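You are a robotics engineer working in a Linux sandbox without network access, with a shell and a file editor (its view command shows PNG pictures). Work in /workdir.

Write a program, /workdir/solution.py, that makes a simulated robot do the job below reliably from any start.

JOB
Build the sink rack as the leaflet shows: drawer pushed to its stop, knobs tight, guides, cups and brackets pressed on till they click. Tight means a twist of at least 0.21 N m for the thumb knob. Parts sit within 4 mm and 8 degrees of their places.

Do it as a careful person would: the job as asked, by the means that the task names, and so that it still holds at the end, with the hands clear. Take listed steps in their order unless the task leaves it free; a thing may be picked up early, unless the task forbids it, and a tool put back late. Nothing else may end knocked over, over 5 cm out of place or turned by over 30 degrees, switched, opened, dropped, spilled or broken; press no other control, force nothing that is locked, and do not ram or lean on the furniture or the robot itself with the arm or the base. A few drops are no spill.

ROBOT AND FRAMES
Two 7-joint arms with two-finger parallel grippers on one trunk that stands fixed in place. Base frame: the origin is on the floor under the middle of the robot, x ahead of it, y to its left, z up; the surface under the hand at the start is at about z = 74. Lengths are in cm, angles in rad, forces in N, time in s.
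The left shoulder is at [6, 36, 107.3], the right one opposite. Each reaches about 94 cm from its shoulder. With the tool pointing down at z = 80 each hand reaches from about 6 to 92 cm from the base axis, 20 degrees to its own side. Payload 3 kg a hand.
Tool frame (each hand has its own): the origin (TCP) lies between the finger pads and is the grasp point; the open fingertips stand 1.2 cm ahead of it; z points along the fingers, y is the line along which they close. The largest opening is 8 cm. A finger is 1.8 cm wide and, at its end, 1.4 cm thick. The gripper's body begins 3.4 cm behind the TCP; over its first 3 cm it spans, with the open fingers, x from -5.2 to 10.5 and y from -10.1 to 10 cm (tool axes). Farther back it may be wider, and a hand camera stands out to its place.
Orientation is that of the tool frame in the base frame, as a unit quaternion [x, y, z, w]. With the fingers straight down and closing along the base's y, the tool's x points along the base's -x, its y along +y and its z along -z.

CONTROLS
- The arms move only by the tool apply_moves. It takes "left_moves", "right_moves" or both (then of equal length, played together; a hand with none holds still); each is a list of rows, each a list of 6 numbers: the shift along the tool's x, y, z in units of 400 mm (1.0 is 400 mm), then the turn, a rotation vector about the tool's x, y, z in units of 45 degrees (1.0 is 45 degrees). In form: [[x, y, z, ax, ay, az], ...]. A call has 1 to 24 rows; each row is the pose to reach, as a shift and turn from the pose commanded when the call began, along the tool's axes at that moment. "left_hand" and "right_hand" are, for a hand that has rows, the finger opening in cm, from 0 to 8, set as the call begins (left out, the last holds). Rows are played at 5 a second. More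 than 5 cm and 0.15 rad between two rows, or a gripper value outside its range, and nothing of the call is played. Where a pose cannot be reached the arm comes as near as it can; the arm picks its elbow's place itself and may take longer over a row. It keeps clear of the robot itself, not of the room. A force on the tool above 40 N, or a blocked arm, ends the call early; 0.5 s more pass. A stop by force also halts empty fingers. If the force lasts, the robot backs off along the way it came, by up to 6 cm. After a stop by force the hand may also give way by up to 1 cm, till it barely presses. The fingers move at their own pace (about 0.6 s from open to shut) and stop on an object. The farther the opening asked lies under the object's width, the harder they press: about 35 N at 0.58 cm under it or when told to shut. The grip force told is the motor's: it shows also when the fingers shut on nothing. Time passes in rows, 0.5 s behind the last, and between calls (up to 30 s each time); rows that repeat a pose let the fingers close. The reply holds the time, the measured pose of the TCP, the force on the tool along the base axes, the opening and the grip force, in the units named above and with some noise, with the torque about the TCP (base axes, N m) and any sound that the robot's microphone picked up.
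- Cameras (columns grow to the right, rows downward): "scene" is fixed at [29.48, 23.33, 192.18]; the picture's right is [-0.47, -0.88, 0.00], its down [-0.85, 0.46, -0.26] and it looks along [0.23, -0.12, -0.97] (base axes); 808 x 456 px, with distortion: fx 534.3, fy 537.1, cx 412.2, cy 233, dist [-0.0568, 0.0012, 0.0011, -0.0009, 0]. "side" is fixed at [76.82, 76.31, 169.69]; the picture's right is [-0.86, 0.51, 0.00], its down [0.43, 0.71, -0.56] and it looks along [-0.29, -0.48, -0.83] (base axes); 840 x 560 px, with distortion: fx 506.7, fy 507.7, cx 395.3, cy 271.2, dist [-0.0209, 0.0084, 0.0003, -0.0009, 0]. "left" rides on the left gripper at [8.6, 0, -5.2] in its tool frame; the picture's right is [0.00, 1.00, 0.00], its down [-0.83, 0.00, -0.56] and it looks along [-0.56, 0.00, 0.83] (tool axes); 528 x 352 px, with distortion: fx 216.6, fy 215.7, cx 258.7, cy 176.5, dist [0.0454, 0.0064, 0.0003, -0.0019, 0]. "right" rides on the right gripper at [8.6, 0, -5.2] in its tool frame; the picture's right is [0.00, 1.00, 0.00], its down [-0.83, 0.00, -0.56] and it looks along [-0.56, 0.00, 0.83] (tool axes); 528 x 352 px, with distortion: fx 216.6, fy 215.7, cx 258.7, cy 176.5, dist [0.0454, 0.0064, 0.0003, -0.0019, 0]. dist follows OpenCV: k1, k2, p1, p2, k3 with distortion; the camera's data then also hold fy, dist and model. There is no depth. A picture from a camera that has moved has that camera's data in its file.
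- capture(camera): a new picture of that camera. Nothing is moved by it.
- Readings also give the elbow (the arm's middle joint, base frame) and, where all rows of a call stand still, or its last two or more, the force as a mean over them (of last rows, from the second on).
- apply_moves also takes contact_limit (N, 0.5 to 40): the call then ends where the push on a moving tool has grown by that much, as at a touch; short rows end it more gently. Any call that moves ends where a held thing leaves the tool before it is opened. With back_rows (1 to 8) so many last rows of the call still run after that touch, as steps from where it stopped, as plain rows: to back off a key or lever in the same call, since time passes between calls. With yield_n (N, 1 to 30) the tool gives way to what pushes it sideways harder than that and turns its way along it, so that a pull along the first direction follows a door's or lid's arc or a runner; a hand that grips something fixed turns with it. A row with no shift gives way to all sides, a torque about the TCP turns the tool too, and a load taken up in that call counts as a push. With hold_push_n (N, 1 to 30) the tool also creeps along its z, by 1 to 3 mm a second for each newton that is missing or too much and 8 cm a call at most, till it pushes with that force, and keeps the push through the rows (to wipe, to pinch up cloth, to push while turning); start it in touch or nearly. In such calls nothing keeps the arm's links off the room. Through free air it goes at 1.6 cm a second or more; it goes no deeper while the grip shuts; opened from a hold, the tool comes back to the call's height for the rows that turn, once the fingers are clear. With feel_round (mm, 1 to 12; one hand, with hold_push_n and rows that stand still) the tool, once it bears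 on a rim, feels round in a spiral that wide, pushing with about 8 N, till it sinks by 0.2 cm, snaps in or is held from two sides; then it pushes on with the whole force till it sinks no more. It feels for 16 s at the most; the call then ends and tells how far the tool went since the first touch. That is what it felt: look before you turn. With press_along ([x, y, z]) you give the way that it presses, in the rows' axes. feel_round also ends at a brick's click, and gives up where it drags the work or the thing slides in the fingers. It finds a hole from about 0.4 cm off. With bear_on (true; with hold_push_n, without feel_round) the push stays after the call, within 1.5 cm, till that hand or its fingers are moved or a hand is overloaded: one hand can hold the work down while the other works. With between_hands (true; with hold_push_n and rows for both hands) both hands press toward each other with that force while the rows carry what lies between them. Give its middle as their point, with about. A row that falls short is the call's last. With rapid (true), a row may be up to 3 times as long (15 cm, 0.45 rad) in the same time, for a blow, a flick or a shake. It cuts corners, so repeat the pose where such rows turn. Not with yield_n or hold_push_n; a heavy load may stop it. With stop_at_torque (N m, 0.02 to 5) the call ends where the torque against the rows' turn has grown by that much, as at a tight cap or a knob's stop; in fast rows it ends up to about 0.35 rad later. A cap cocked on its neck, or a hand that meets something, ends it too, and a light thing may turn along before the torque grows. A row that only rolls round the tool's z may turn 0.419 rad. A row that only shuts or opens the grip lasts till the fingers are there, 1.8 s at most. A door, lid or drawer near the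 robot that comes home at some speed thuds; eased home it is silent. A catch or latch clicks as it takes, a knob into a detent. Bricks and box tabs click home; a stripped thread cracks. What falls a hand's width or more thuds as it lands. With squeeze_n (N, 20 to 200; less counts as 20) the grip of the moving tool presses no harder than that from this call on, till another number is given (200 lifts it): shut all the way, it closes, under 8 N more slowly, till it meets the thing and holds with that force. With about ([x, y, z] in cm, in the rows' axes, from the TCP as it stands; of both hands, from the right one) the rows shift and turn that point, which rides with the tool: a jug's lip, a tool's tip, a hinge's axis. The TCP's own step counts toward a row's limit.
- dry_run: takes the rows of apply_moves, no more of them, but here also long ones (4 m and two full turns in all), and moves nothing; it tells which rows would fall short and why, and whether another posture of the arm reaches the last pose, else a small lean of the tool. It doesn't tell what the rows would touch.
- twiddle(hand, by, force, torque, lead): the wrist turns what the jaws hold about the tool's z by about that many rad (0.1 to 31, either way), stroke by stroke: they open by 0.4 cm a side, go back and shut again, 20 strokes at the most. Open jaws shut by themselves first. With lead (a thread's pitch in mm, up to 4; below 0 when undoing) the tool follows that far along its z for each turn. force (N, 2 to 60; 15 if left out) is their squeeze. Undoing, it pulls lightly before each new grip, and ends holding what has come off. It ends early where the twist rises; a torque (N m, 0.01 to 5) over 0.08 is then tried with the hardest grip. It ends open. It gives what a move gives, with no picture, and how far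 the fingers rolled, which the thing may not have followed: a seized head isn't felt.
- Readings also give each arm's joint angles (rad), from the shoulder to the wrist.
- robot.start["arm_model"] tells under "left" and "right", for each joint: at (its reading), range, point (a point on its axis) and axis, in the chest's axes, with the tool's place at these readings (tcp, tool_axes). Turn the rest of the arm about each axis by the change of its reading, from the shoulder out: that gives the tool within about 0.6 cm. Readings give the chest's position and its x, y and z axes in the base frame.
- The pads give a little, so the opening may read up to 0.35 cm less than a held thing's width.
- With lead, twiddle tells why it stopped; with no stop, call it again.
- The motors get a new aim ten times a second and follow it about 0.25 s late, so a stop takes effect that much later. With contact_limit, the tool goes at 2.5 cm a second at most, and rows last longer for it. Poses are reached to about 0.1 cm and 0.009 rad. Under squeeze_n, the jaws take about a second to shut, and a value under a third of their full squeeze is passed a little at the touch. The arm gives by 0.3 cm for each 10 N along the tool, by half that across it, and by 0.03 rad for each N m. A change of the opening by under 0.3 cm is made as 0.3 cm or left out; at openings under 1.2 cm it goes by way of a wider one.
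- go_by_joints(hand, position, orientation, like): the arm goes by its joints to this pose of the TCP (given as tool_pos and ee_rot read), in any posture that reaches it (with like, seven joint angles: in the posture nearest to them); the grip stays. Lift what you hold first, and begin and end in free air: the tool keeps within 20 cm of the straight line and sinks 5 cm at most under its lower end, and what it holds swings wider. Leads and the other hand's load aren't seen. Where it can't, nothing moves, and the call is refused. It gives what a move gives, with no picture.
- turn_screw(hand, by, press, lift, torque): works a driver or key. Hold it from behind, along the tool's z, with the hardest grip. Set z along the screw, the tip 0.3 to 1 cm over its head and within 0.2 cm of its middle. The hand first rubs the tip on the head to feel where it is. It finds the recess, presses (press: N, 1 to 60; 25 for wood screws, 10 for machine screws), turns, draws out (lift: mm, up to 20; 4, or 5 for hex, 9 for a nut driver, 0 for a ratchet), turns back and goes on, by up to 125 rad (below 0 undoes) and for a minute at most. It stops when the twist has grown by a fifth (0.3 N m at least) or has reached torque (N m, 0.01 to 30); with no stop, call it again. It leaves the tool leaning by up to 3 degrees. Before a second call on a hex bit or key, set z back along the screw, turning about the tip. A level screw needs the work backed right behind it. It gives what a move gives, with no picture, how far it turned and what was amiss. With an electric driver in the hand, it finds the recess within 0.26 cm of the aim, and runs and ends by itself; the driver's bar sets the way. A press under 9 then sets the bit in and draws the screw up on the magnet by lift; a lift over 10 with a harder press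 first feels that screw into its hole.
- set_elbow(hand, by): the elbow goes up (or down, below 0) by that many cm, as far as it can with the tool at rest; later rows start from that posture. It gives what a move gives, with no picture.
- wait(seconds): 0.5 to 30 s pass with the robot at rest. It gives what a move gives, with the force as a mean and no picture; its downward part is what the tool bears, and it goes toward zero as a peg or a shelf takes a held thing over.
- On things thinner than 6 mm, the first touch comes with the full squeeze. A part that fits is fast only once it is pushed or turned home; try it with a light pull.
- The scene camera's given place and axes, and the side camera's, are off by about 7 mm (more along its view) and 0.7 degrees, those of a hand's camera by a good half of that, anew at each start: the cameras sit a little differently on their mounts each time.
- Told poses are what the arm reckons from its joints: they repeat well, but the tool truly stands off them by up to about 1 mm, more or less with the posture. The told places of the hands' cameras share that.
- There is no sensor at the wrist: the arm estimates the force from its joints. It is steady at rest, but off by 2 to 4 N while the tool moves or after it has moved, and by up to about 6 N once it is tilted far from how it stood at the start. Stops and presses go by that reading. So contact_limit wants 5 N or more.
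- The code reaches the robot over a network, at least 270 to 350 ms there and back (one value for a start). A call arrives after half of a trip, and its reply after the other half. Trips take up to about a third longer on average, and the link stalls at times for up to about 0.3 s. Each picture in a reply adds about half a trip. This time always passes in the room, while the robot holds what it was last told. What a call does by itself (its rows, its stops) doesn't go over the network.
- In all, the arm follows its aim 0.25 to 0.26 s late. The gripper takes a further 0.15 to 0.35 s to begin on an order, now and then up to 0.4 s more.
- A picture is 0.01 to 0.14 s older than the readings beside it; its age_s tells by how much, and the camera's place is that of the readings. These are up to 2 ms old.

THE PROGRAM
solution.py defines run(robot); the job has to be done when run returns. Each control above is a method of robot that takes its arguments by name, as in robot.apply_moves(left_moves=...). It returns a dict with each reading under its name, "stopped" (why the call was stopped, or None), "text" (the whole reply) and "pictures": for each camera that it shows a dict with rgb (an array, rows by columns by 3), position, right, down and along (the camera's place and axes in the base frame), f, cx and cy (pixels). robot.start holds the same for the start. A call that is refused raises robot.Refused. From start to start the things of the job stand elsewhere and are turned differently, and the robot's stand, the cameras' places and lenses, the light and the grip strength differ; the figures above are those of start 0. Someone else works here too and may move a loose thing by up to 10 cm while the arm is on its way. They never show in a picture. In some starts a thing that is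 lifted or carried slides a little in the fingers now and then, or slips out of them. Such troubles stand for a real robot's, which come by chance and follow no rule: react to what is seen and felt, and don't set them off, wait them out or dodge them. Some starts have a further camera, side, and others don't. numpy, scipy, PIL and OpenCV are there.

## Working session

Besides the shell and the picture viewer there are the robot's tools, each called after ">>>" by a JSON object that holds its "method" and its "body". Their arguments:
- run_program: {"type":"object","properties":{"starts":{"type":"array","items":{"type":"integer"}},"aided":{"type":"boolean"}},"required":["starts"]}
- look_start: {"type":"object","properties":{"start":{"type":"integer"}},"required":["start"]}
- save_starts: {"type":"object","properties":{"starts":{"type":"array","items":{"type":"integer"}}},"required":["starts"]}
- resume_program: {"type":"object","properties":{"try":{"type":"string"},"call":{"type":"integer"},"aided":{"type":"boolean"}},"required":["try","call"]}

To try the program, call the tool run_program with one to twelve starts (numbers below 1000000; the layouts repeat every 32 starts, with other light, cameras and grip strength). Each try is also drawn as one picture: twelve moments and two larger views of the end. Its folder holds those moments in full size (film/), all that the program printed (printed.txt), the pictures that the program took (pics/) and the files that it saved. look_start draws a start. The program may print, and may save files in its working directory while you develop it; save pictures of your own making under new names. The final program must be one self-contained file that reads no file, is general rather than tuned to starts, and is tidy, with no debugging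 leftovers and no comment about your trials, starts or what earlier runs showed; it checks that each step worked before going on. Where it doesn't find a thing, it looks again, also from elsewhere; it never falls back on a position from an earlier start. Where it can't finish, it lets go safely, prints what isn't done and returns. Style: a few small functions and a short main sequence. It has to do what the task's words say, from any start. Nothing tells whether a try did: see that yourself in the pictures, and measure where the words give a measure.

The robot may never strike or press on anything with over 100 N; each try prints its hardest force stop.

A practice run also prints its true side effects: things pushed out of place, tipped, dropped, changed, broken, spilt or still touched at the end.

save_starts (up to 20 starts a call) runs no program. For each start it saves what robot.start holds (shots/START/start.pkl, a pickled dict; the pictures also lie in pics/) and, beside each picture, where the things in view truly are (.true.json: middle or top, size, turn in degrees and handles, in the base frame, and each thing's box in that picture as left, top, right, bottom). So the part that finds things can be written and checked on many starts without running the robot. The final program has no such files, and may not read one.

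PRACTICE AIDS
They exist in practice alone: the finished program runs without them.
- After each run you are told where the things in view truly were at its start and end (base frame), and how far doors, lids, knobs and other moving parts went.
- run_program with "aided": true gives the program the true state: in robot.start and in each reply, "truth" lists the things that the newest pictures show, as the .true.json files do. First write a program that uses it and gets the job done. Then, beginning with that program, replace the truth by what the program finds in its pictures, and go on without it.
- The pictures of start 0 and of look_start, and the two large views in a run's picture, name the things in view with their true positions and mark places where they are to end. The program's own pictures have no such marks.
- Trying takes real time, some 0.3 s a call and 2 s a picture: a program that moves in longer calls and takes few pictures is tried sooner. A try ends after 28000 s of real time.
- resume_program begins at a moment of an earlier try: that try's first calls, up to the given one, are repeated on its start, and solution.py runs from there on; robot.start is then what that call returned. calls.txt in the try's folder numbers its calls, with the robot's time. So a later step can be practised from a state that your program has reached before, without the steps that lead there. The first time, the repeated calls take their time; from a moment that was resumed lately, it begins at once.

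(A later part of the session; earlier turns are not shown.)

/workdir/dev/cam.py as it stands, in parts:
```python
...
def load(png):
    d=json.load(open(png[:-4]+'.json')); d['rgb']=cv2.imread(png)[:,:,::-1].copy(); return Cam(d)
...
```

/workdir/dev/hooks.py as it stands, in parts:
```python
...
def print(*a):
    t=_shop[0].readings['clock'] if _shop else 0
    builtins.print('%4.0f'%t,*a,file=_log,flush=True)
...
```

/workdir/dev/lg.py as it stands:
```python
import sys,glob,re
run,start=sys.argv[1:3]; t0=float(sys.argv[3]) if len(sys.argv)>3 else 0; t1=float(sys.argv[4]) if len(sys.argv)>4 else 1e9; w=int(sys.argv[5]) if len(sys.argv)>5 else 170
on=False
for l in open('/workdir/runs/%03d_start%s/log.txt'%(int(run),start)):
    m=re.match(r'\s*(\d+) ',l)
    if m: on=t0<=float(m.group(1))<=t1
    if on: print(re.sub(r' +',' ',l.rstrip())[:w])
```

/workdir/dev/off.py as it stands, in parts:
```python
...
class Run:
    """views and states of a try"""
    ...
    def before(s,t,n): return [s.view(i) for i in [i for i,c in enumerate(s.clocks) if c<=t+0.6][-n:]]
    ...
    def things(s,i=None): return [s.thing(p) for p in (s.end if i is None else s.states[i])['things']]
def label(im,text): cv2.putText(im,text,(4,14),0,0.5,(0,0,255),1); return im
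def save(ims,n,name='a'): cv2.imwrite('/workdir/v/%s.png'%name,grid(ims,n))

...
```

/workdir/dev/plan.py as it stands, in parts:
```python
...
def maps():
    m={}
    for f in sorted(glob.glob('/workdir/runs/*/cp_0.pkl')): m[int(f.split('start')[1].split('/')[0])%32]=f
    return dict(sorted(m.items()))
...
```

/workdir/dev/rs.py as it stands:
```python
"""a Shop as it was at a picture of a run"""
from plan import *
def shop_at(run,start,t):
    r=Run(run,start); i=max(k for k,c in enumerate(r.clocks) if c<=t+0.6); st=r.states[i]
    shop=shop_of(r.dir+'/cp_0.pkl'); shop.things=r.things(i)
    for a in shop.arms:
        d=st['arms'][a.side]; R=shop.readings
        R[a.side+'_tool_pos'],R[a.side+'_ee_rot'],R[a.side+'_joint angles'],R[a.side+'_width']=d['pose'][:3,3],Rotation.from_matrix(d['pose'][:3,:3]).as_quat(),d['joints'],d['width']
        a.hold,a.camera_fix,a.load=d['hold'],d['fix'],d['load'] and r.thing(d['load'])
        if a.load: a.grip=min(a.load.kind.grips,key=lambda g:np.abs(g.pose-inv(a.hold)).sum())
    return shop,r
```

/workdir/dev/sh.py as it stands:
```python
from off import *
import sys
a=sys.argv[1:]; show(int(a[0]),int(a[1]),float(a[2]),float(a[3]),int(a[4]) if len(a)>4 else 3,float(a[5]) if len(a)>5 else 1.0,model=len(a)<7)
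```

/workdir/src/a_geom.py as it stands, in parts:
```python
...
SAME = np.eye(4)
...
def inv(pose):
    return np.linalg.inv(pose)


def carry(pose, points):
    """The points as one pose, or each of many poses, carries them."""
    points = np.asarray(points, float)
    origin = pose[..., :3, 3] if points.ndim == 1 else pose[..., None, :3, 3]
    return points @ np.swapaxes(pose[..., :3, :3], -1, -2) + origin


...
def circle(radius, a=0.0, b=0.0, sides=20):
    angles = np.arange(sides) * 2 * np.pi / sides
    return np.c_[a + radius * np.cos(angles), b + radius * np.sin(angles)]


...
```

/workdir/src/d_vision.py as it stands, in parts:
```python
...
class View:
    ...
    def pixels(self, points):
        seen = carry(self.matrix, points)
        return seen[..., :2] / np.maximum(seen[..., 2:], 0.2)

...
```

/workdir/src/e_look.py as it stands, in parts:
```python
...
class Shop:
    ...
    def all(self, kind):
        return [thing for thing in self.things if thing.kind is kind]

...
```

```bash
cd /workdir && python dev/lg.py 23 44 380 1300 140
```

```text
 391 inspect guide [ 65.6 -26.8 75.8] 2 0.33 [ 5.8 120.5]
 391 gather guide 0.46 [ 65.6 -25.6 75.8]
 411 inspect guide [ 65.6 -25.6 75.8] 2 0.41 [ 8.3 172.9]
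 425 inspect guide [ 65.6 -25.6 75.8] 2 0.47 [ 2.8 136.5]
 448 inspect guide [ 65.2 -23.6 75. ] 3 0.37 [0.1 5.9]
 448 gather guide 0.45 [ 45.3 -39.3 75.8]
 472 inspect guide [ 45.3 -39.3 75.8] 2 0.54 [ 2.8 153.7]
 487 inspect guide [ 45.8 -42. 74.9] 2 0.84 [0.1 5.3]
 506 inspect guide [ 45.8 -42. 74.8] 3 0.53 [0. 5.3]
 506 gather guide 0.41 [98.9 25.5 75.3]
 520 CHECKPOINT 0 177
 528 inspect bracket [68.6 -6.8 74.8] 2 1.2 [0. 0.3]
 528 pick bracket [68.6 -6.8 74.8] left [-0.8 0. 0.8] 1.1 0.7 0.0 0.0 0.9 [ 0.02 0.1 -1. ]
 541 front 1.26
 541 shift [0.02 0.29]
 548 clasp left 1.1 1.08 32.9 [1.4 0.5 0.4] 0.19
 551 held left 1 1.08 [0.59 0.53] [-0.04 -0.01 -0.1 -0.76 1.36 -0.66]
 551 put down bracket [32.2 -3.3 75. ]
 562 touch [0.51 0.35] [-1. 0.3 0.9] ose now lies on the row's line, as far along as the tool got
 582 inspect cup [ 41. -14.6 76.5] 2 0.92 [0. 0.5]
 582 pick cup [ 41. -14.6 76.5] right [ 0. 3.9 -4.3] 5.6 0.7 2.0 1.5 1.2 [ 0.3 -0.19 -0.93]
 585 front 0.99
 585 shift [0.01 0.3 ]
 592 clasp right 5.6 5.57 32.9 [-0.1 1.4 -0.1] 0.03
 595 held right 1 5.57 [0.46 0.41] [-0.09 0.01 0.07 -0.13 -0.64 -0.07]
 595 put down cup [ 75.1 -51.3 74.7]
 610 touch [0.74 0.21] [0.7 1.2 0.3] ose now lies on the row's line, as far along as the tool got
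 622 inspect guide [ 44.7 -54.1 74.5] 2 0.9 [0. 0.2]
 622 pick guide [ 44.7 -54.1 74.5] right [0.9 0. 1. ] 2 0.7 6.6 0.0 0.5 [-0. -0. -1.]
 626 front 1.19
 626 shift [0.02 0.22]
 633 clasp right 2 1.91 32.9 [0. 0.7 0.5] 0.01
 636 held right 1 1.91 [0.72 0.72] [-0.03 -0.01 0.06 0.2 -0.66 -0.14]
 636 options right inf 6.0 90
 636 meeting 52 4.1 [61. 4. 86.] [[-0.35, 0.77, -0.53], [0.08, -0.54, -0.84]]
 651 held right 2 1.91 [0.52 0.52] [ 0.05 0. -0.05 -0.21 -0.69 -0.07]
 658 clasp left 1 0.94 32.8 [-0.4 0.1 -1. ] 0.03
 662 held left 2 0.94 [0.68 0.68] [-0.07 -0. 0.05 0.35 -0.03 -0.24]
 666 options left inf 3.0 1
 666 meeting 54 3.9 [64. 16. 89.] [[-0.37, -0.88, -0.3], [-0.43, 0.45, -0.78]]
 684 held left 2 0.94 [0.56 0.55] [-0.01 -0. 0.01 -0.33 -1.11 -0.29]
 692 clasp right 1 0.94 32.8 [-0.7 2.1 -0.2] 0.03
 696 held right 2 0.94 [0.36 0.36] [-0.03 -0.01 -0.05 0.12 -1.49 0.17]
 700 options right 0.0 6.0 90
 704 held right 1 0.94 [0.48 0.43] [ 0.01 0.01 -0.07 0.1 -1.27 -0.18]
 704 rack 1 0.03 [ 0.1 0.68 0.08 0.05 0.01 -0.55]
 715 find rack 3 0.32 1.23 [3.01 1.14]
 715 rack 3 0.52 [ 0. -0. 0.02 0.08 -0.03 0. ]
 732 rack 2 0.44 [-0.04 -0.02 0.01 -0. 0.11 0.02]
 736 touch [0.37 0.21] [-0.7 0.5 0.8] ose now lies on the row's line, as far along as the tool got
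 736 height [0.01 0.04 0.17]
 740 press 14.0 {}
 743 SOUND heard: snap
 743 press 28 {} heard: snap
 743 height [ 0.01 0.01 -0. ]
 753 rack 2 0.4 [-0.01 -0.02 -0.01 -0.08 0. 0.05]
 753 check guide 1.04 1 [-0.02 0.01 -0.15 -0.29 0.55 -0.18] 0.16 0.7
 755 CHECKPOINT 1 293
 889 gather guide 0.86 [ 45.8 -42. 74.8]
 902 inspect guide [ 45.8 -42. 74.8] 2 0.65 [0.1 0.1]
 912 inspect guide [ 45.8 -42. 74.9] 2 0.66 [0. 0.1]
 912 drag guide [ 45.8 -42. 74.9] [2. 0. 0.] [-0. -0. -1.]
 919 front 0.69
 919 shift [0.02 0.31]
 926 touch [0.56 0.24] [-0.3 1.6 1. ] ose now lies on the row's line, as far along as the tool got
 928 STOP 379 stopped in row 8 (right hand): the force on the tool passed its limit at 40 N (the readings are from after the stop); the comm
 928 press 7 {} stops so far: 1, the hardest at 40 N | stopped in row 8 (right hand): the force on the tool passed its limit at 40 N (the re
 937 inspect guide [ 47.8 -42. 74.9] 2 0.76 [ 1.8 180. ]
 937 drag guide [ 46. -42. 74.9] [2. 0. 0.] [ 0. 0. -1.]
 945 front 0.72
 945 shift [0.01 0.35]
 952 touch [0.56 0.19] [-0.3 1.5 0.1] ose now lies on the row's line, as far along as the tool got
 954 STOP 391 stopped in row 7 (right hand): the force on the tool passed its limit at 40 N (the readings are from after the stop); the comm
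 954 press 7 {} stops so far: 2, the hardest at 40 N | stopped in row 7 (right hand): the force on the tool passed its limit at 40 N (the re
 963 inspect guide [ 48. -42. 74.9] 2 0.72 [1.8 0.4]
 963 drag guide [ 46.1 -41.9 74.9] [2. 0. 0.] [ 0. 0. -1.]
 972 front 0.25
 972 the guide has moved
 979 inspect guide [ 46.1 -41.9 74.9] 2 0.66 [0. 0.1]
 979 drag guide [ 46.1 -41.9 74.9] [2. 0. 0.] [ 0. -0. -1.]
 986 front 0.43
 986 shift [0.01 0.39]
 994 touch [0.54 0.42] [1.1 0.8 1.1] ose now lies on the row's line, as far along as the tool got
 996 STOP 409 stopped in row 7 (right hand): the force on the tool passed its limit at 40 N (the readings are from after the stop); the comm
 996 press 7 {} stops so far: 3, the hardest at 40 N | stopped in row 7 (right hand): the force on the tool passed its limit at 40 N (the re
1004 inspect guide [ 48.1 -41.9 74.9] 2 0.81 [ 1.9 179.8]
1004 drag guide [ 46.3 -41.9 74.9] [2. 0. 0.] [ 0. -0. -1.]
1011 front 0.88
1011 shift [0.02 0.09]
1018 touch [0.53 0.3 ] [-0.6 2. 0.6] ose now lies on the row's line, as far along as the tool got
1020 STOP 421 stopped in row 6 (right hand): the force on the tool passed its limit at 40 N (the readings are from after the stop); the comm
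1020 press 7 {} stops so far: 4, the hardest at 40 N | stopped in row 6 (right hand): the force on the tool passed its limit at 40 N (the re
1028 inspect guide [ 48.3 -41.9 74.9] 2 0.51 [1.9 0.3]
1038 inspect guide [ 46.3 -41.9 74.9] 2 0.77 [0.1 0.1]
1051 inspect guide [ 46.3 -42. 74.9] 3 0.72 [0. 0.]
1051 drag guide [ 46.3 -42. 74.9] [1.9 0.5 0. ] [ 0. -0. -1.]
1064 front 0.19
1064 the guide has moved
1071 inspect guide [ 46.3 -42. 74.9] 2 0.74 [0. 0.]
1071 drag guide [ 46.3 -42. 74.9] [2. 0. 0.] [-0. 0. -1.]
1080 front 0.92
1080 shift [0.02 0.16]
1087 touch [0.57 0.44] [-0.5 1.5 0.8] ose now lies on the row's line, as far along as the tool got
1089 STOP 450 stopped in row 6 (right hand): the force on the tool passed its limit at 40 N (the readings are from after the stop); the comm
1089 press 7 {} stops so far: 5, the hardest at 40 N | stopped in row 6 (right hand): the force on the tool passed its limit at 40 N (the re
1098 inspect guide [ 48.3 -42. 74.9] 2 0.79 [ 1.8 180. ]
1098 drag guide [ 46.4 -41.9 74.9] [1.7 1. 0. ] [ 0. 0.34 -0.94]
1104 front 1.06
1104 shift [0.02 0.07]
1112 touch [0.55 0.37] [ 0.2 1.4 -0.6] ose now lies on the row's line, as far along as the tool got
1114 STOP 462 stopped in row 6 (right hand): the force on the tool passed its limit at 40 N (the readings are from after the stop); the comm
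1114 press 7 {} stops so far: 6, the hardest at 40 N | stopped in row 6 (right hand): the force on the tool passed its limit at 40 N (the re
1123 inspect guide [ 48.2 -40.9 74.9] 2 0.68 [ 1.9 179.9]
1123 drag guide [ 46.5 -41.8 74.9] [1.7 1. 0. ] [ 0. -0. -1.]
1134 front 0.5
1134 shift [0.02 0.16]
1141 touch [0.55 0.38] [-0.5 1.3 0.9] ose now lies on the row's line, as far along as the tool got
1143 STOP 475 stopped in row 7 (right hand): the force on the tool passed its limit at 40 N (the readings are from after the stop); the comm
1143 press 7 {} stops so far: 7, the hardest at 40 N | stopped in row 7 (right hand): the force on the tool passed its limit at 40 N (the re
1152 inspect guide [ 48.2 -40.8 74.9] 2 0.72 [1.8 0.2]
1152 drag guide [ 46.7 -41.7 74.9] [1.4 1.4 0. ] [ 0. 0. -1.]
1160 front 0.47
1160 shift [0.02 0.22]
1167 touch [0.53 0.29] [-1.1 0.6 0.2] ose now lies on the row's line, as far along as the tool got
1169 STOP 487 stopped in row 6 (right hand): the force on the tool passed its limit at 40 N (the readings are from after the stop); the comm
1169 press 7 {} stops so far: 8, the hardest at 40 N | stopped in row 6 (right hand): the force on the tool passed its limit at 40 N (the re
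1178 inspect guide [ 48.1 -40.3 74.9] 2 0.37 [11.9 51.1]
1186 inspect guide [ 48.1 -40.3 74.9] 2 0.75 [2. 0.2]
1212 inspect guide [ 46.7 -41.7 74.9] 3 0.65 [0. 0.2]
1212 pick guide [ 46.7 -41.7 74.9] left [0. 0. 1.4] 1 0.7 inf 0.0 0.45 [-1. 0.02 -0. ]
1212 there is no way to take the guide
1224 inspect guide [ 46.7 -41.7 74.9] 2 0.69 [0. 0.]
1224 drag guide [ 46.7 -41.7 74.9] [1.7 1. 0. ] [ 0. -0. -1.]
1232 front 0.76
1232 shift [0.04 0.45]
1239 touch [0.6 0.23] [-0.3 0.7 -0.1] ose now lies on the row's line, as far along as the tool got
1241 STOP 517 stopped in row 6 (right hand): the force on the tool passed its limit at 40 N (the readings are from after the stop); the comm
1241 press 7 {} stops so far: 9, the hardest at 40 N | stopped in row 6 (right hand): the force on the tool passed its limit at 40 N (the re
1250 inspect guide [ 48.5 -40.7 74.8] 2 0.85 [ 2. 180.]
1250 drag guide [ 46.8 -41.6 74.9] [0.5 1.9 0. ] [ 0. 0. -1.]
1258 front 0.47
1258 shift [0.01 0.28]
1265 touch [0.55 0.29] [0.7 0.1 0.6] ose now lies on the row's line, as far along as the tool got
1268 press 7 {} stops so far: 9, the hardest at 40 N
1277 inspect guide [ 47.3 -39.7 74.9] 2 0.68 [1.2 0.7]
1277 pick guide [ 47.1 -40.9 74.9] right [ 1.1 -1.1 1. ] 2 0.4 13.1 3.3 0.5 [ 0.01 0.26 -0.97]
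1282 front 0.91
1282 shift [0.01 0.31]
1289 clasp right 2 1.91 32.8 [ 0.8 0.4 -0.6] 0.01
1292 held right 1 1.91 [0.67 0.64] [-0.1 0.01 -0. 0.12 0.03 0.13]
1292 options right inf 9.6 99
1292 meeting 55 4.3 [61. 23. 87.] [[-0.27, 0.92, -0.28], [-0.48, -0.59, -0.65]]
```

```bash
cd /workdir && cat > /tmp/a.py <<'E'
import sys,re; sys.path.insert(0,'/workdir/dev')
from rs import *
np.set_printoptions(suppress=True,precision=2,linewidth=170)
r=Run(23,38)
for t0,t1 in ((2192,2225),(3420,3465),(3940,3975)):
    for st in r.states:
        if t0<=st['clock']<=t1:
            d=st['arms'][st['side']]; print(round(st['clock']),st['calls'],st['side'],d['pose'][:3,3],d['pose'][:3,2],d['joints'],round(d['width'],2))
    print()
for t in r.things(): print(t.kind.name,t.middle)
E
python /tmp/a.py; sed -n 803,816p runs/023_start38/calls.txt; python dev/sh.py 23 38 2195 2226 3 0.8
```

```text
2194 803 right [ 44.83 -36.75  86.12] [-0.24  0.42 -0.87] [ 0.31  0.13 -0.46  2.52  0.57  0.93  0.44] 7.98
2197 805 right [ 60.75 -36.7   86.18] [-0.25  0.42 -0.87] [ 0.28  0.52 -0.45  1.95  0.67  1.17  0.49] 7.98
2200 807 right [ 76.77 -36.77  86.17] [-0.24  0.42 -0.87] [ 0.09  0.99 -0.35  1.1   0.68  1.48  0.69] 7.98
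2210 811 right [ 90.32 -33.11  86.73] [ 0.32 -0.18 -0.93] [ 0.14  1.1  -0.14  0.97 -0.13  0.76 -2.44] 7.98
2219 815 right [ 80.07 -51.01 104.07] [-0.11  0.   -0.99] [-0.03  0.96 -0.4   0.68  0.3   1.65 -0.29] 7.98
2222 817 right [ 73.41 -51.05  86.47] [-0.11  0.   -0.99] [ 0.14  0.79 -0.46  1.49  0.35  1.05 -0.41] 7.98
2224 819 right [ 57.33 -50.85  86.24] [-0.1   0.   -0.99] [ 0.29  0.39 -0.56  2.2   0.27  0.73 -0.46] 7.98

3421 1406 right [ 43.55 -16.93  86.47] [-0.16  0.29 -0.94] [0.31 0.07 0.09 2.6  0.61 0.6  0.93] 7.98
3424 1408 right [ 44.53 -35.96  86.21] [-0.24  0.42 -0.87] [ 0.02  0.1  -0.16  2.54  0.54  0.9   0.49] 7.98
3427 1410 right [ 60.66 -35.95  86.12] [-0.24  0.42 -0.87] [ 0.01  0.47 -0.13  1.98  0.53  1.09  0.59] 7.98
3430 1412 right [ 76.65 -35.91  86.16] [-0.24  0.42 -0.87] [-0.04  0.95 -0.1   1.13  0.49  1.41  0.77] 7.98
3445 1417 right [ 79.8  -33.09 104.08] [-0.11  0.   -0.99] [ 0.1   0.78 -0.11  0.96  0.08  1.51  0.  ] 7.98
3456 1421 right [ 79.9  -50.12 104.15] [-0.11 -0.   -0.99] [-0.13  0.9  -0.12  0.76  0.07  1.6  -0.2 ] 7.98
3458 1423 right [ 73.18 -50.13  86.36] [-0.11  0.01 -0.99] [-0.11  0.73 -0.12  1.53  0.07  1.   -0.25] 7.98
3461 1425 right [ 57.22 -50.13  86.47] [-0.11 -0.   -0.99] [-0.11  0.33 -0.15  2.21  0.03  0.72 -0.28] 7.98
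3464 1427 right [ 44.02 -50.19  86.48] [-0.33 -0.   -0.95] [-0.11  0.12 -0.21  2.49 -0.1   0.85 -0.24] 7.98

3942 1707 right [ 44.26 -28.75  86.38] [-0.29 -0.16 -0.94] [ 0.08  0.09  0.13  2.53 -0.15  0.85 -0.18] 7.96
3944 1709 right [ 60.48 -28.77  86.53] [-0.28 -0.16 -0.95] [ 0.07  0.46  0.1   1.96 -0.18  1.05 -0.24] 7.96
3947 1711 right [ 76.4  -28.63  86.47] [-0.28 -0.17 -0.94] [ 0.11  0.96  0.04  1.08 -0.16  1.42 -0.34] 7.96
3958 1714 right [ 80.39 -29.28 104.14] [-0.11  0.   -0.99] [ 0.07  0.84  0.04  0.85 -0.02  1.56  0.1 ] 7.96
3968 1718 right [ 80.52 -46.04 104.33] [-0.12 -0.   -0.99] [-0.13  0.93 -0.    0.7  -0.02  1.64 -0.12] 7.96
3970 1720 right [ 73.65 -46.41  86.36] [-0.11 -0.   -0.99] [-0.14  0.72 -0.01  1.53 -0.02  1.   -0.14] 7.96
3973 1722 right [ 57.66 -46.23  86.36] [-0.11 -0.   -0.99] [-0.17  0.31 -0.02  2.23 -0.02  0.7  -0.17] 7.96

base [63.64  7.69 75.93]
leaflet [83.63  6.87 87.65]
tray [ 50.3  -23.25  75.58]
tray [50.28 37.99 75.  ]
rod [ 37.19 -23.11  75.66]
guide [62.77 16.55 76.02]
guide [64.3  -1.19 76.04]
drawer [63.89  7.71 78.42]
post [68.1  19.12 82.43]
post [70.   -2.8  82.46]
post [57.14 18.18 82.49]
post [59.04 -3.74 82.52]
shelf [63.59  7.7  89.5 ]
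knob [68.14 19.13 90.16]
knob [70.04 -2.78 90.19]
knob [57.18 18.19 90.22]
bracket [54.43 12.81 90.11]
bracket [55.45  1.09 90.13]
cup [72.45 12.7  88.22]
803 2194.6 s capture
804 2197.1 s apply_moves
805 2197.5 s capture
806 2199.8 s apply_moves
807 2200.2 s capture
808 2205.5 s apply_moves
809 2208.5 s apply_moves
810 2210.3 s apply_moves
811 2210.6 s capture
812 2212.0 s apply_moves
813 2213.2 s apply_moves
814 2218.6 s apply_moves
815 2218.9 s capture
816 2221.5 s apply_moves
```

View /workdir/v/a.png

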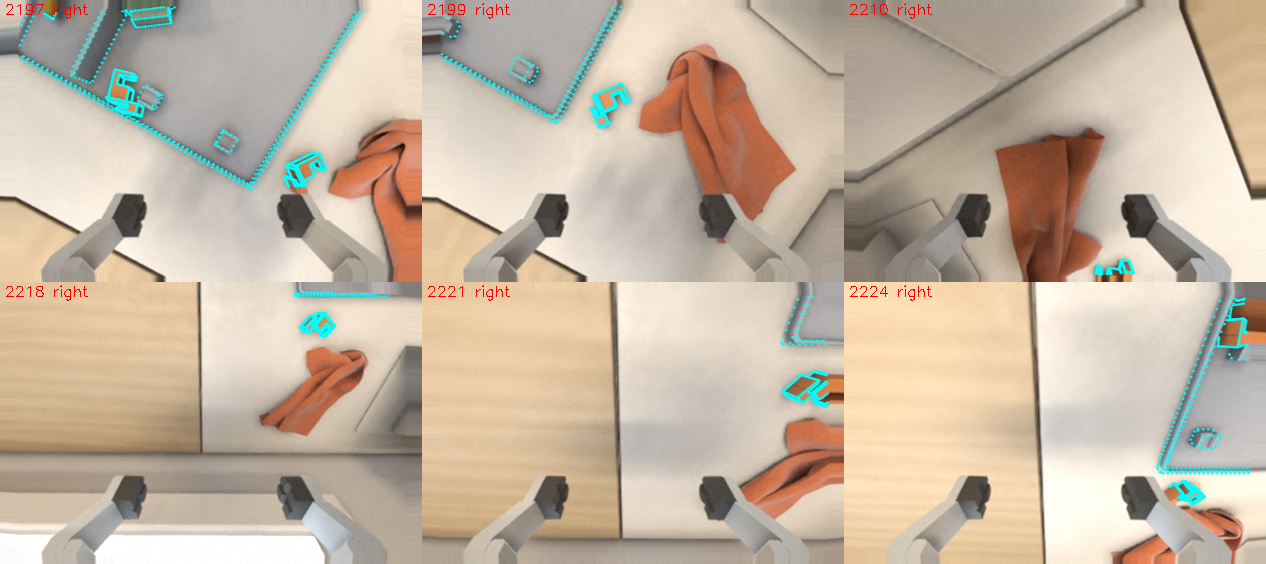

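```bash
cd /workdir && cat > /tmp/a.py <<'E'
import sys,re; sys.path.insert(0,'/workdir/dev')
from plan import *
np.set_printoptions(suppress=True,precision=1,linewidth=170)
ims=[]
for s,f in maps().items():
    d=pickle.load(open(f,'rb'))
    if d['table'].dtype==np.uint8: continue
    T=d['table'].astype(np.float32); th={p[0]:p[1] for p in d['things']}
    xs=15+0.2*np.arange(520)
    row=[]
    for y in(-35,5,45):
        c=T[:,int((y+80)/0.2)]>0; row.append((round(xs[c].min()),round(xs[c].max())) if c.any() else None)
    print(s,f[14:-9],row,'base',th['BASE'][:2,3],'leaflet',th.get('LEAFLET',SAME)[:2,3], np.degrees(np.arctan2(*th.get('LEAFLET',SAME)[1::-1,0])).round())
E
python /tmp/a.py; python - <<'E'
import cv2,numpy as np
ims=[cv2.resize(cv2.imread('/workdir/shots/%d/pics/000_scene.png'%s),None,fx=.4,fy=.4,interpolation=cv2.INTER_AREA) for s in (0,2,4,6,8,10,12,14,16,18,20,22,24,26,28,30)]
ims=[cv2.resize(i,(323,182)) for i in ims]
cv2.imwrite('/workdir/v/a.png',np.vstack([np.hstack(ims[k:k+4]) for k in range(0,16,4)]))
E
```

```text
0 021_start0 [(35, 119), (35, 119), (35, 119)] base [57.7 16.5] leaflet [80.5 16.5] -87.0
1 023_start33 [(30, 119), (30, 119), (30, 119)] base [55.1  2.6] leaflet [73.4  4.2] -86.0
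2 021_start2 [(45, 119), (44, 119), (44, 119)] base [68.9  5.5] leaflet [92.3  9.7] -88.0
3 023_start35 [(35, 119), (35, 119), (35, 119)] base [58.6  8.5] leaflet [80.6  8. ] -90.0
4 023_start36 [(35, 119), (35, 119), (35, 119)] base [60.8 12.5] leaflet [78.2 15.3] -100.0
5 023_start37 [(50, 116), (50, 119), (49, 119)] base [70.8 -4.1] leaflet [94.6 -0.5] -94.0
6 023_start38 [(30, 119), (30, 119), (30, 119)] base [56.3  7.7] leaflet [76.2  7.5] -97.0
7 023_start39 [(40, 119), (40, 119), (40, 119)] base [63.7  8.6] leaflet [86.4  4.8] -83.0
8 023_start40 [(45, 119), (45, 119), (44, 119)] base [69.7 12.2] leaflet [90.3 11.4] -92.0
9 023_start41 [(45, 119), (44, 119), (44, 119)] base [68.7  7.5] leaflet [92.4  9.6] -87.0
11 023_start43 [(40, 119), (40, 119), (40, 119)] base [65.7  5.2] leaflet [87.6  5.8] -87.0
12 023_start44 [(24, 119), (26, 119), (29, 119)] base [55.4 -3.4] leaflet [77.6 -6.6] -87.0
13 021_start13 [(35, 119), (35, 119), (35, 119)] base [58.3  5.4] leaflet [81.4  8.3] -95.0
14 017_start14 [(35, 119), (35, 119), (35, 119)] base [61.  11.6] leaflet [80.2 11.1] -87.0
15 017_start15 [(40, 119), (40, 119), (40, 119)] base [65.  10.2] leaflet [83.4  9.9] -88.0
16 021_start16 [(50, 119), (49, 119), (49, 119)] base [76.2 10.7] leaflet [93.9 15.4] -94.0
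17 015_start17 [(45, 119), (44, 119), (44, 119)] base [68.3 19.3] leaflet [87.7 17.7] -82.0
18 017_start18 [(29, 119), (29, 119), (30, 119)] base [54.2  1.3] leaflet [75.6  3.4] -87.0
19 017_start19 [(45, 119), (44, 119), (44, 119)] base [68.5 11.4] leaflet [87.9 11.9] -78.0
20 017_start20 [(45, 119), (44, 119), (44, 119)] base [69.6 12.6] leaflet [87.8  7.9] -78.0
21 021_start21 [(50, 119), (49, 119), (49, 119)] base [74.6  9.8] leaflet [95.6 14.5] -95.0
22 017_start22 [(40, 119), (40, 119), (40, 119)] base [63.2 13.5] leaflet [81.9 11.4] -89.0
23 017_start23 [(45, 119), (44, 119), (44, 119)] base [67.7  1.1] leaflet [92.6  1.2] -93.0
24 021_start24 [(35, 119), (35, 119), (35, 119)] base [57.9 14.7] leaflet [80.2  9.2] -85.0
25 021_start25 [(40, 119), (40, 119), (40, 119)] base [65.5 16.1] leaflet [82.8 17.1] -81.0
26 021_start26 [(45, 119), (44, 119), (44, 119)] base [70.4 -2.2] leaflet [87.9 -0.3] -96.0
27 023_start59 [(35, 119), (35, 119), (35, 119)] base [61.1 16.2] leaflet [78.5 15.3] -91.0
28 021_start28 [(50, 115), (49, 119), (49, 119)] base [74.   1.3] leaflet [92.2 -1.4] -84.0
29 023_start61 [(40, 119), (40, 119), (40, 119)] base [64.1 12.9] leaflet [84.9  8.8] -81.0
30 021_start30 [(35, 118), (34, 119), (35, 119)] base [59.5 -2.8] leaflet [77.8 -6.2] -82.0
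31 021_start31 [(40, 119), (40, 119), (40, 119)] base [62.6  1.8] leaflet [87.   1.2] -93.0
```

View /workdir/v/a.png

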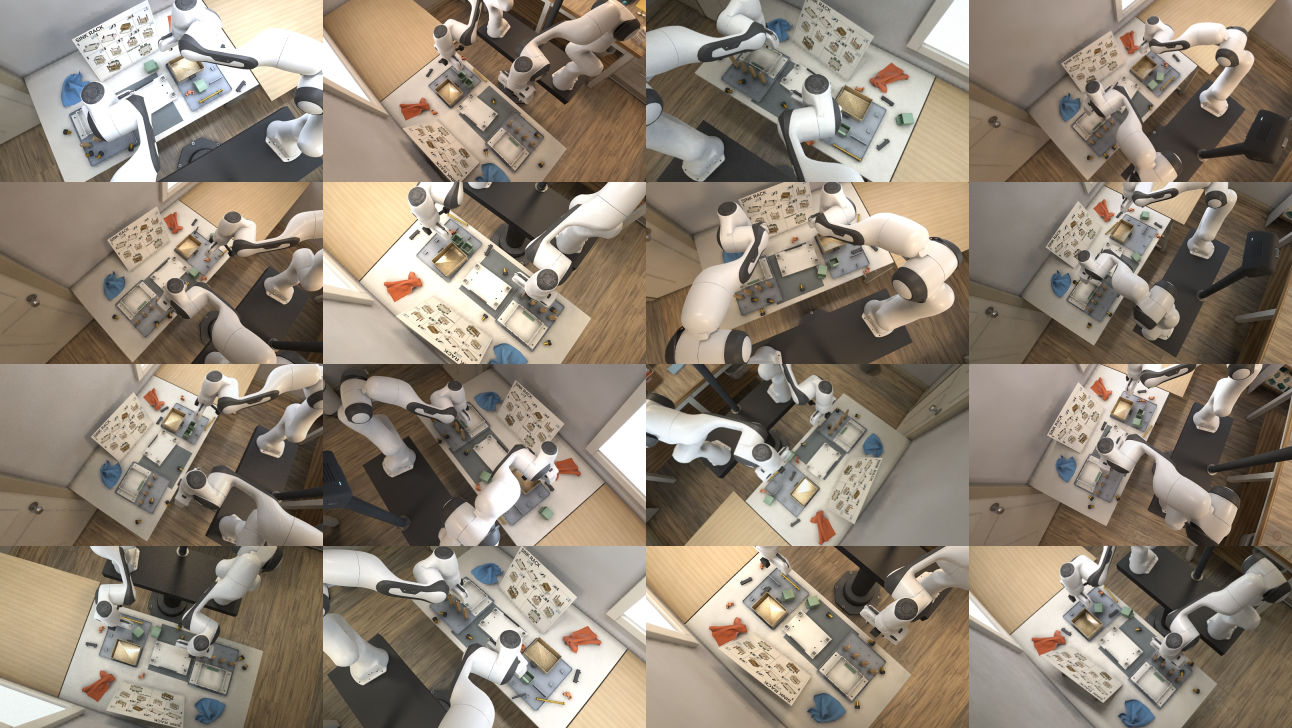

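```bash
cd /workdir && cat > /tmp/a.py <<'E'
import sys,re; sys.path.insert(0,'/workdir/dev')
from rs import *
np.set_printoptions(suppress=True,precision=1,linewidth=170)
ims=[]
for s,ts in ((38,(2218,2221,3445)),(44,(20,25,60))):
    r=Run(23,s)
    for t in ts:
        v=r.before(t+1,1)[0]; im=v.rgb[:,:,::-1].copy()
        for x in range(80,116,5):
            P=np.array([(x,y,74) for y in np.arange(-80,90,.5)],float); P=P[carry(inv(v.pose),P)[:,2]>3]
            U=v.pixels(P); ok=(U>0).all(1)&(U<(528,352)).all(1); U=U[ok]
            for u in U: cv2.circle(im,(int(u[0]),int(u[1])),0,(0,0,255))
            if len(U): cv2.putText(im,str(x),tuple(int(a) for a in U[len(U)//2]),0,.4,(255,0,0),1)
        ims.append(label(im,'%d %d'%(s,v.clock)))
save(ims,3)
E
python /tmp/a.py
```

```text
(no output)
```

View /workdir/v/a.png

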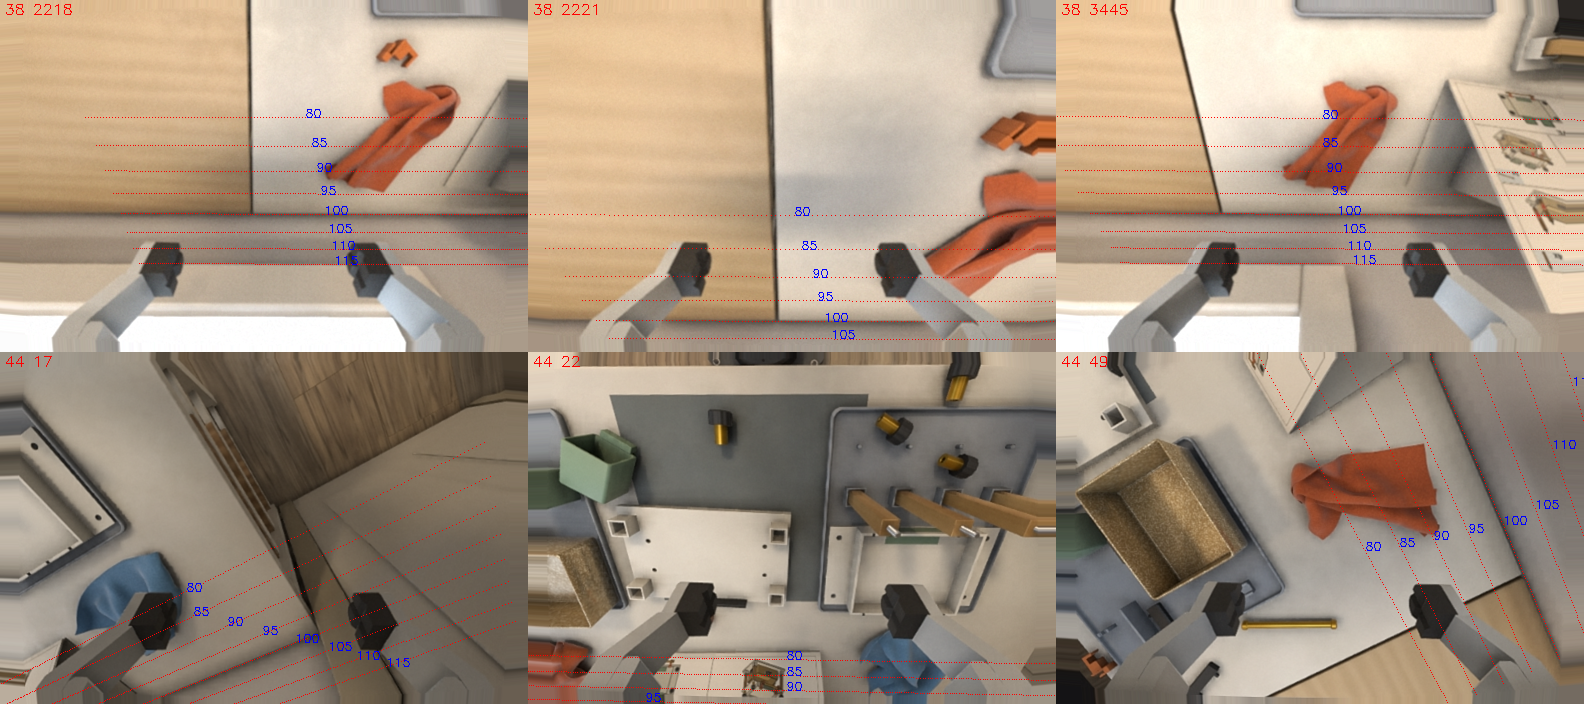

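```bash
cd /workdir && python dev/sh.py 23 44 897 938 3 0.8; python dev/lg.py 23 44 3330 3620 150
```

```text
3331 rack 2 0.41 [ 0.04 -0.01 0.06 0.11 0.08 0.04]
3334 rack 3 0.34 [-0.05 0.01 0.01 0.01 0.13 0.07]
3340 touch [0.28 0.49] [-1.1 -0.4 1.2] ose now lies on the row's line, as far along as the tool got
3340 height [ 0.03 -0.02 0.07]
3344 touch [0.48 0.06] [-1.7 -0.8 0.6] ose now lies on the row's line, as far along as the tool got
3344 height [ 0.03 -0.03 0.28]
3347 height [ 0.02 -0.04 0.06]
3351 touch [0.37 0.19] [ 1.1 -1.7 -1.8] ose now lies on the row's line, as far along as the tool got
3351 height [ 0.04 -0.05 0.16]
3355 touch [0.47 0.28] [ 0. 0.2 -0.2] ose now lies on the row's line, as far along as the tool got
3355 height [ 0.05 -0.05 0.26]
3358 press 15.0 {} stops so far: 9, the hardest at 40 N
3361 press 30 {} stops so far: 9, the hardest at 40 N
3361 height [ 0.37 -0.11 0.04]
3368 press home cup left 0.0 [0.1 0. 2.2]
3379 touch [0.64 0.26] [-1.3 -0.9 1.5] ose now lies on the row's line, as far along as the tool got
3382 press 30 {} stops so far: 9, the hardest at 40 N
3385 press home bracket left 0.0 [ 0. -0. 2.2]
3399 touch [0.61 0.31] [-1.4 0. 2. ] ose now lies on the row's line, as far along as the tool got
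3403 press 30 {} stops so far: 9, the hardest at 40 N
3406 press home bracket left 0.0 [ 0. -0. 2.2]
3414 touch [0.53 0.2 ] [ 0.3 -1. -0.1] ose now lies on the row's line, as far along as the tool got
3417 press 30 {} stops so far: 9, the hardest at 40 N
3421 press home guide left inf [ 0. -0. 3.2]
3421 press home guide left inf [-0. 0. 3.2]
3424 rack 2 0.44 [-0.04 0.2 -0.07 -0.28 -0.07 0.76]
3424 check cup 0.98 4 [ 0.31 0.07 0.11 0.08 -4.71 -0.02] 0.53 4.7
3431 rack 4 0.53 [ 0. -0.01 0. -0.09 -0.05 0. ]
3431 check cup 1.01 4 [ 0.32 0.03 0.15 -1.36 -4.17 -0.39] 0.53 4.4
3431 the cup does not sit right
3450 inspect cup [67.6 -1.5 88.3] 2 0.88 [0.1 0.7]
3450 pick cup [67.5 -1.5 88.3] right [0. 0. 0.6] 1.1 0.7 3.0 1.6 0.45 [-0.03 -0.07 -1. ]
3455 front 1.12
3455 shift [0.01 0.23]
3462 clasp right 1.1 1.06 32.8 [ 0.9 0.3 -0.7] 0.03
3465 held right 1 1.06 [0.57 0.57] [0.06 0. 0.03 0.92 0.53 0.44]
3465 options right 1.4 7.4 28
3468 held right 1 1.06 [0.55 0.55] [ 0.05 -0. 0.04 0.74 0.67 0.13]
3468 rack 1 0.41 [-0. -0.07 0.08 -0.04 -0.02 -0.24]
3472 rack 2 0.39 [ 0.01 0.01 0.02 0.03 -0.1 0.11]
3478 touch [0.31 0.33] [-0.3 -0.1 0.7] ose now lies on the row's line, as far along as the tool got
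3478 height [0.05 0.07 0.1 ]
3482 touch [0.44 0.26] [ 0.1 1.1 -0.2] ose now lies on the row's line, as far along as the tool got
3482 height [0.06 0.01 0.24]
3485 height [ 0.01 -0.01 0.09]
3489 touch [0.44 0.45] [-0.2 0. -1.6] ose now lies on the row's line, as far along as the tool got
3489 height [0.05 0.04 0.24]
3492 height [0.01 0.08 0.08]
3496 press 15.0 {} stops so far: 9, the hardest at 40 N
3499 SOUND heard: snap
3499 press 30 {} heard: snap | stops so far: 9, the hardest at 40 N
3499 height [ 0.22 0.11 -0.08]
3509 rack 2 0.5 [-0.07 0.1 -0.02 -0.4 0.02 0.03]
3509 check cup 1.0 5 [-0.01 0.02 0.02 -0.42 -0.08 -0.57] 0.02 0.7
3511 CHECKPOINT 15 1321
3525 inspect cup [ 74.4 -48.6 76.5] 2 0.86 [0. 0.3]
3525 pick cup [ 74.4 -48.6 76.4] right [ 0. 3.6 -4.3] 5.6 0.7 4.4 0.0 1.2 [ 0.04 -0.15 -0.99]
3527 front 0.87
3527 shift [0.02 0.2 ]
3534 clasp right 5.6 5.56 32.9 [ 0.6 0.6 -0.1] -0.01
3537 held right 1 5.56 [0.5 0.48] [-0.13 -0.04 -0.15 -0.08 2.3 -0.34]
3537 options right inf 4.4 0
3537 meeting 45 4.6 [59. 23. 89.] [[0.34, 0.39, -0.86], [0.4, -0.88, -0.25]]
3556 held right 2 5.56 [0.48 0.48] [-0.14 -0.02 -0. -1. -0.4 -0.67]
3564 clasp left 1.1 1.07 32.5 [ 1.6 0.3 -1.3] 0.04
3568 held left 2 1.07 [0.47 0.48] [ 0.09 0.03 0.03 0.61 -0.63 -0.04]
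3573 options left 1.5 7.4 28
3589 held left 1 1.07 [0.49 0.49] [ 0.11 -0.02 0.19 -0.48 -0.99 -0.46]
3593 held left 2 1.07 [0.58 0.58] [ 0.1 -0.05 0.17 -0.4 -0.84 -0. ]
3597 rack 2 0.55 [-0.02 0. 0. 0.02 0.04 -0.01]
3601 rack 3 0.53 [-0. 0. -0. 0. 0.02 -0.04]
3606 touch [0.37 0.31] [-1.8 0.2 3.4] ose now lies on the row's line, as far along as the tool got
3606 height [-0.02 -0.01 0.17]
3610 touch [0.37 0.23] [-3.5 0.9 2.1] ose now lies on the row's line, as far along as the tool got
3610 height [0.02 0.14 0.14]
3614 touch [0.52 0.14] [-3.2 0.7 1.2] ose now lies on the row's line, as far along as the tool got
3614 height [0.04 0.1 0.3 ]
3617 touch [0.55 0.32] [-1.6 0.2 2.6] ose now lies on the row's line, as far along as the tool got
3617 height [-0.07 -0.03 0.34]
```

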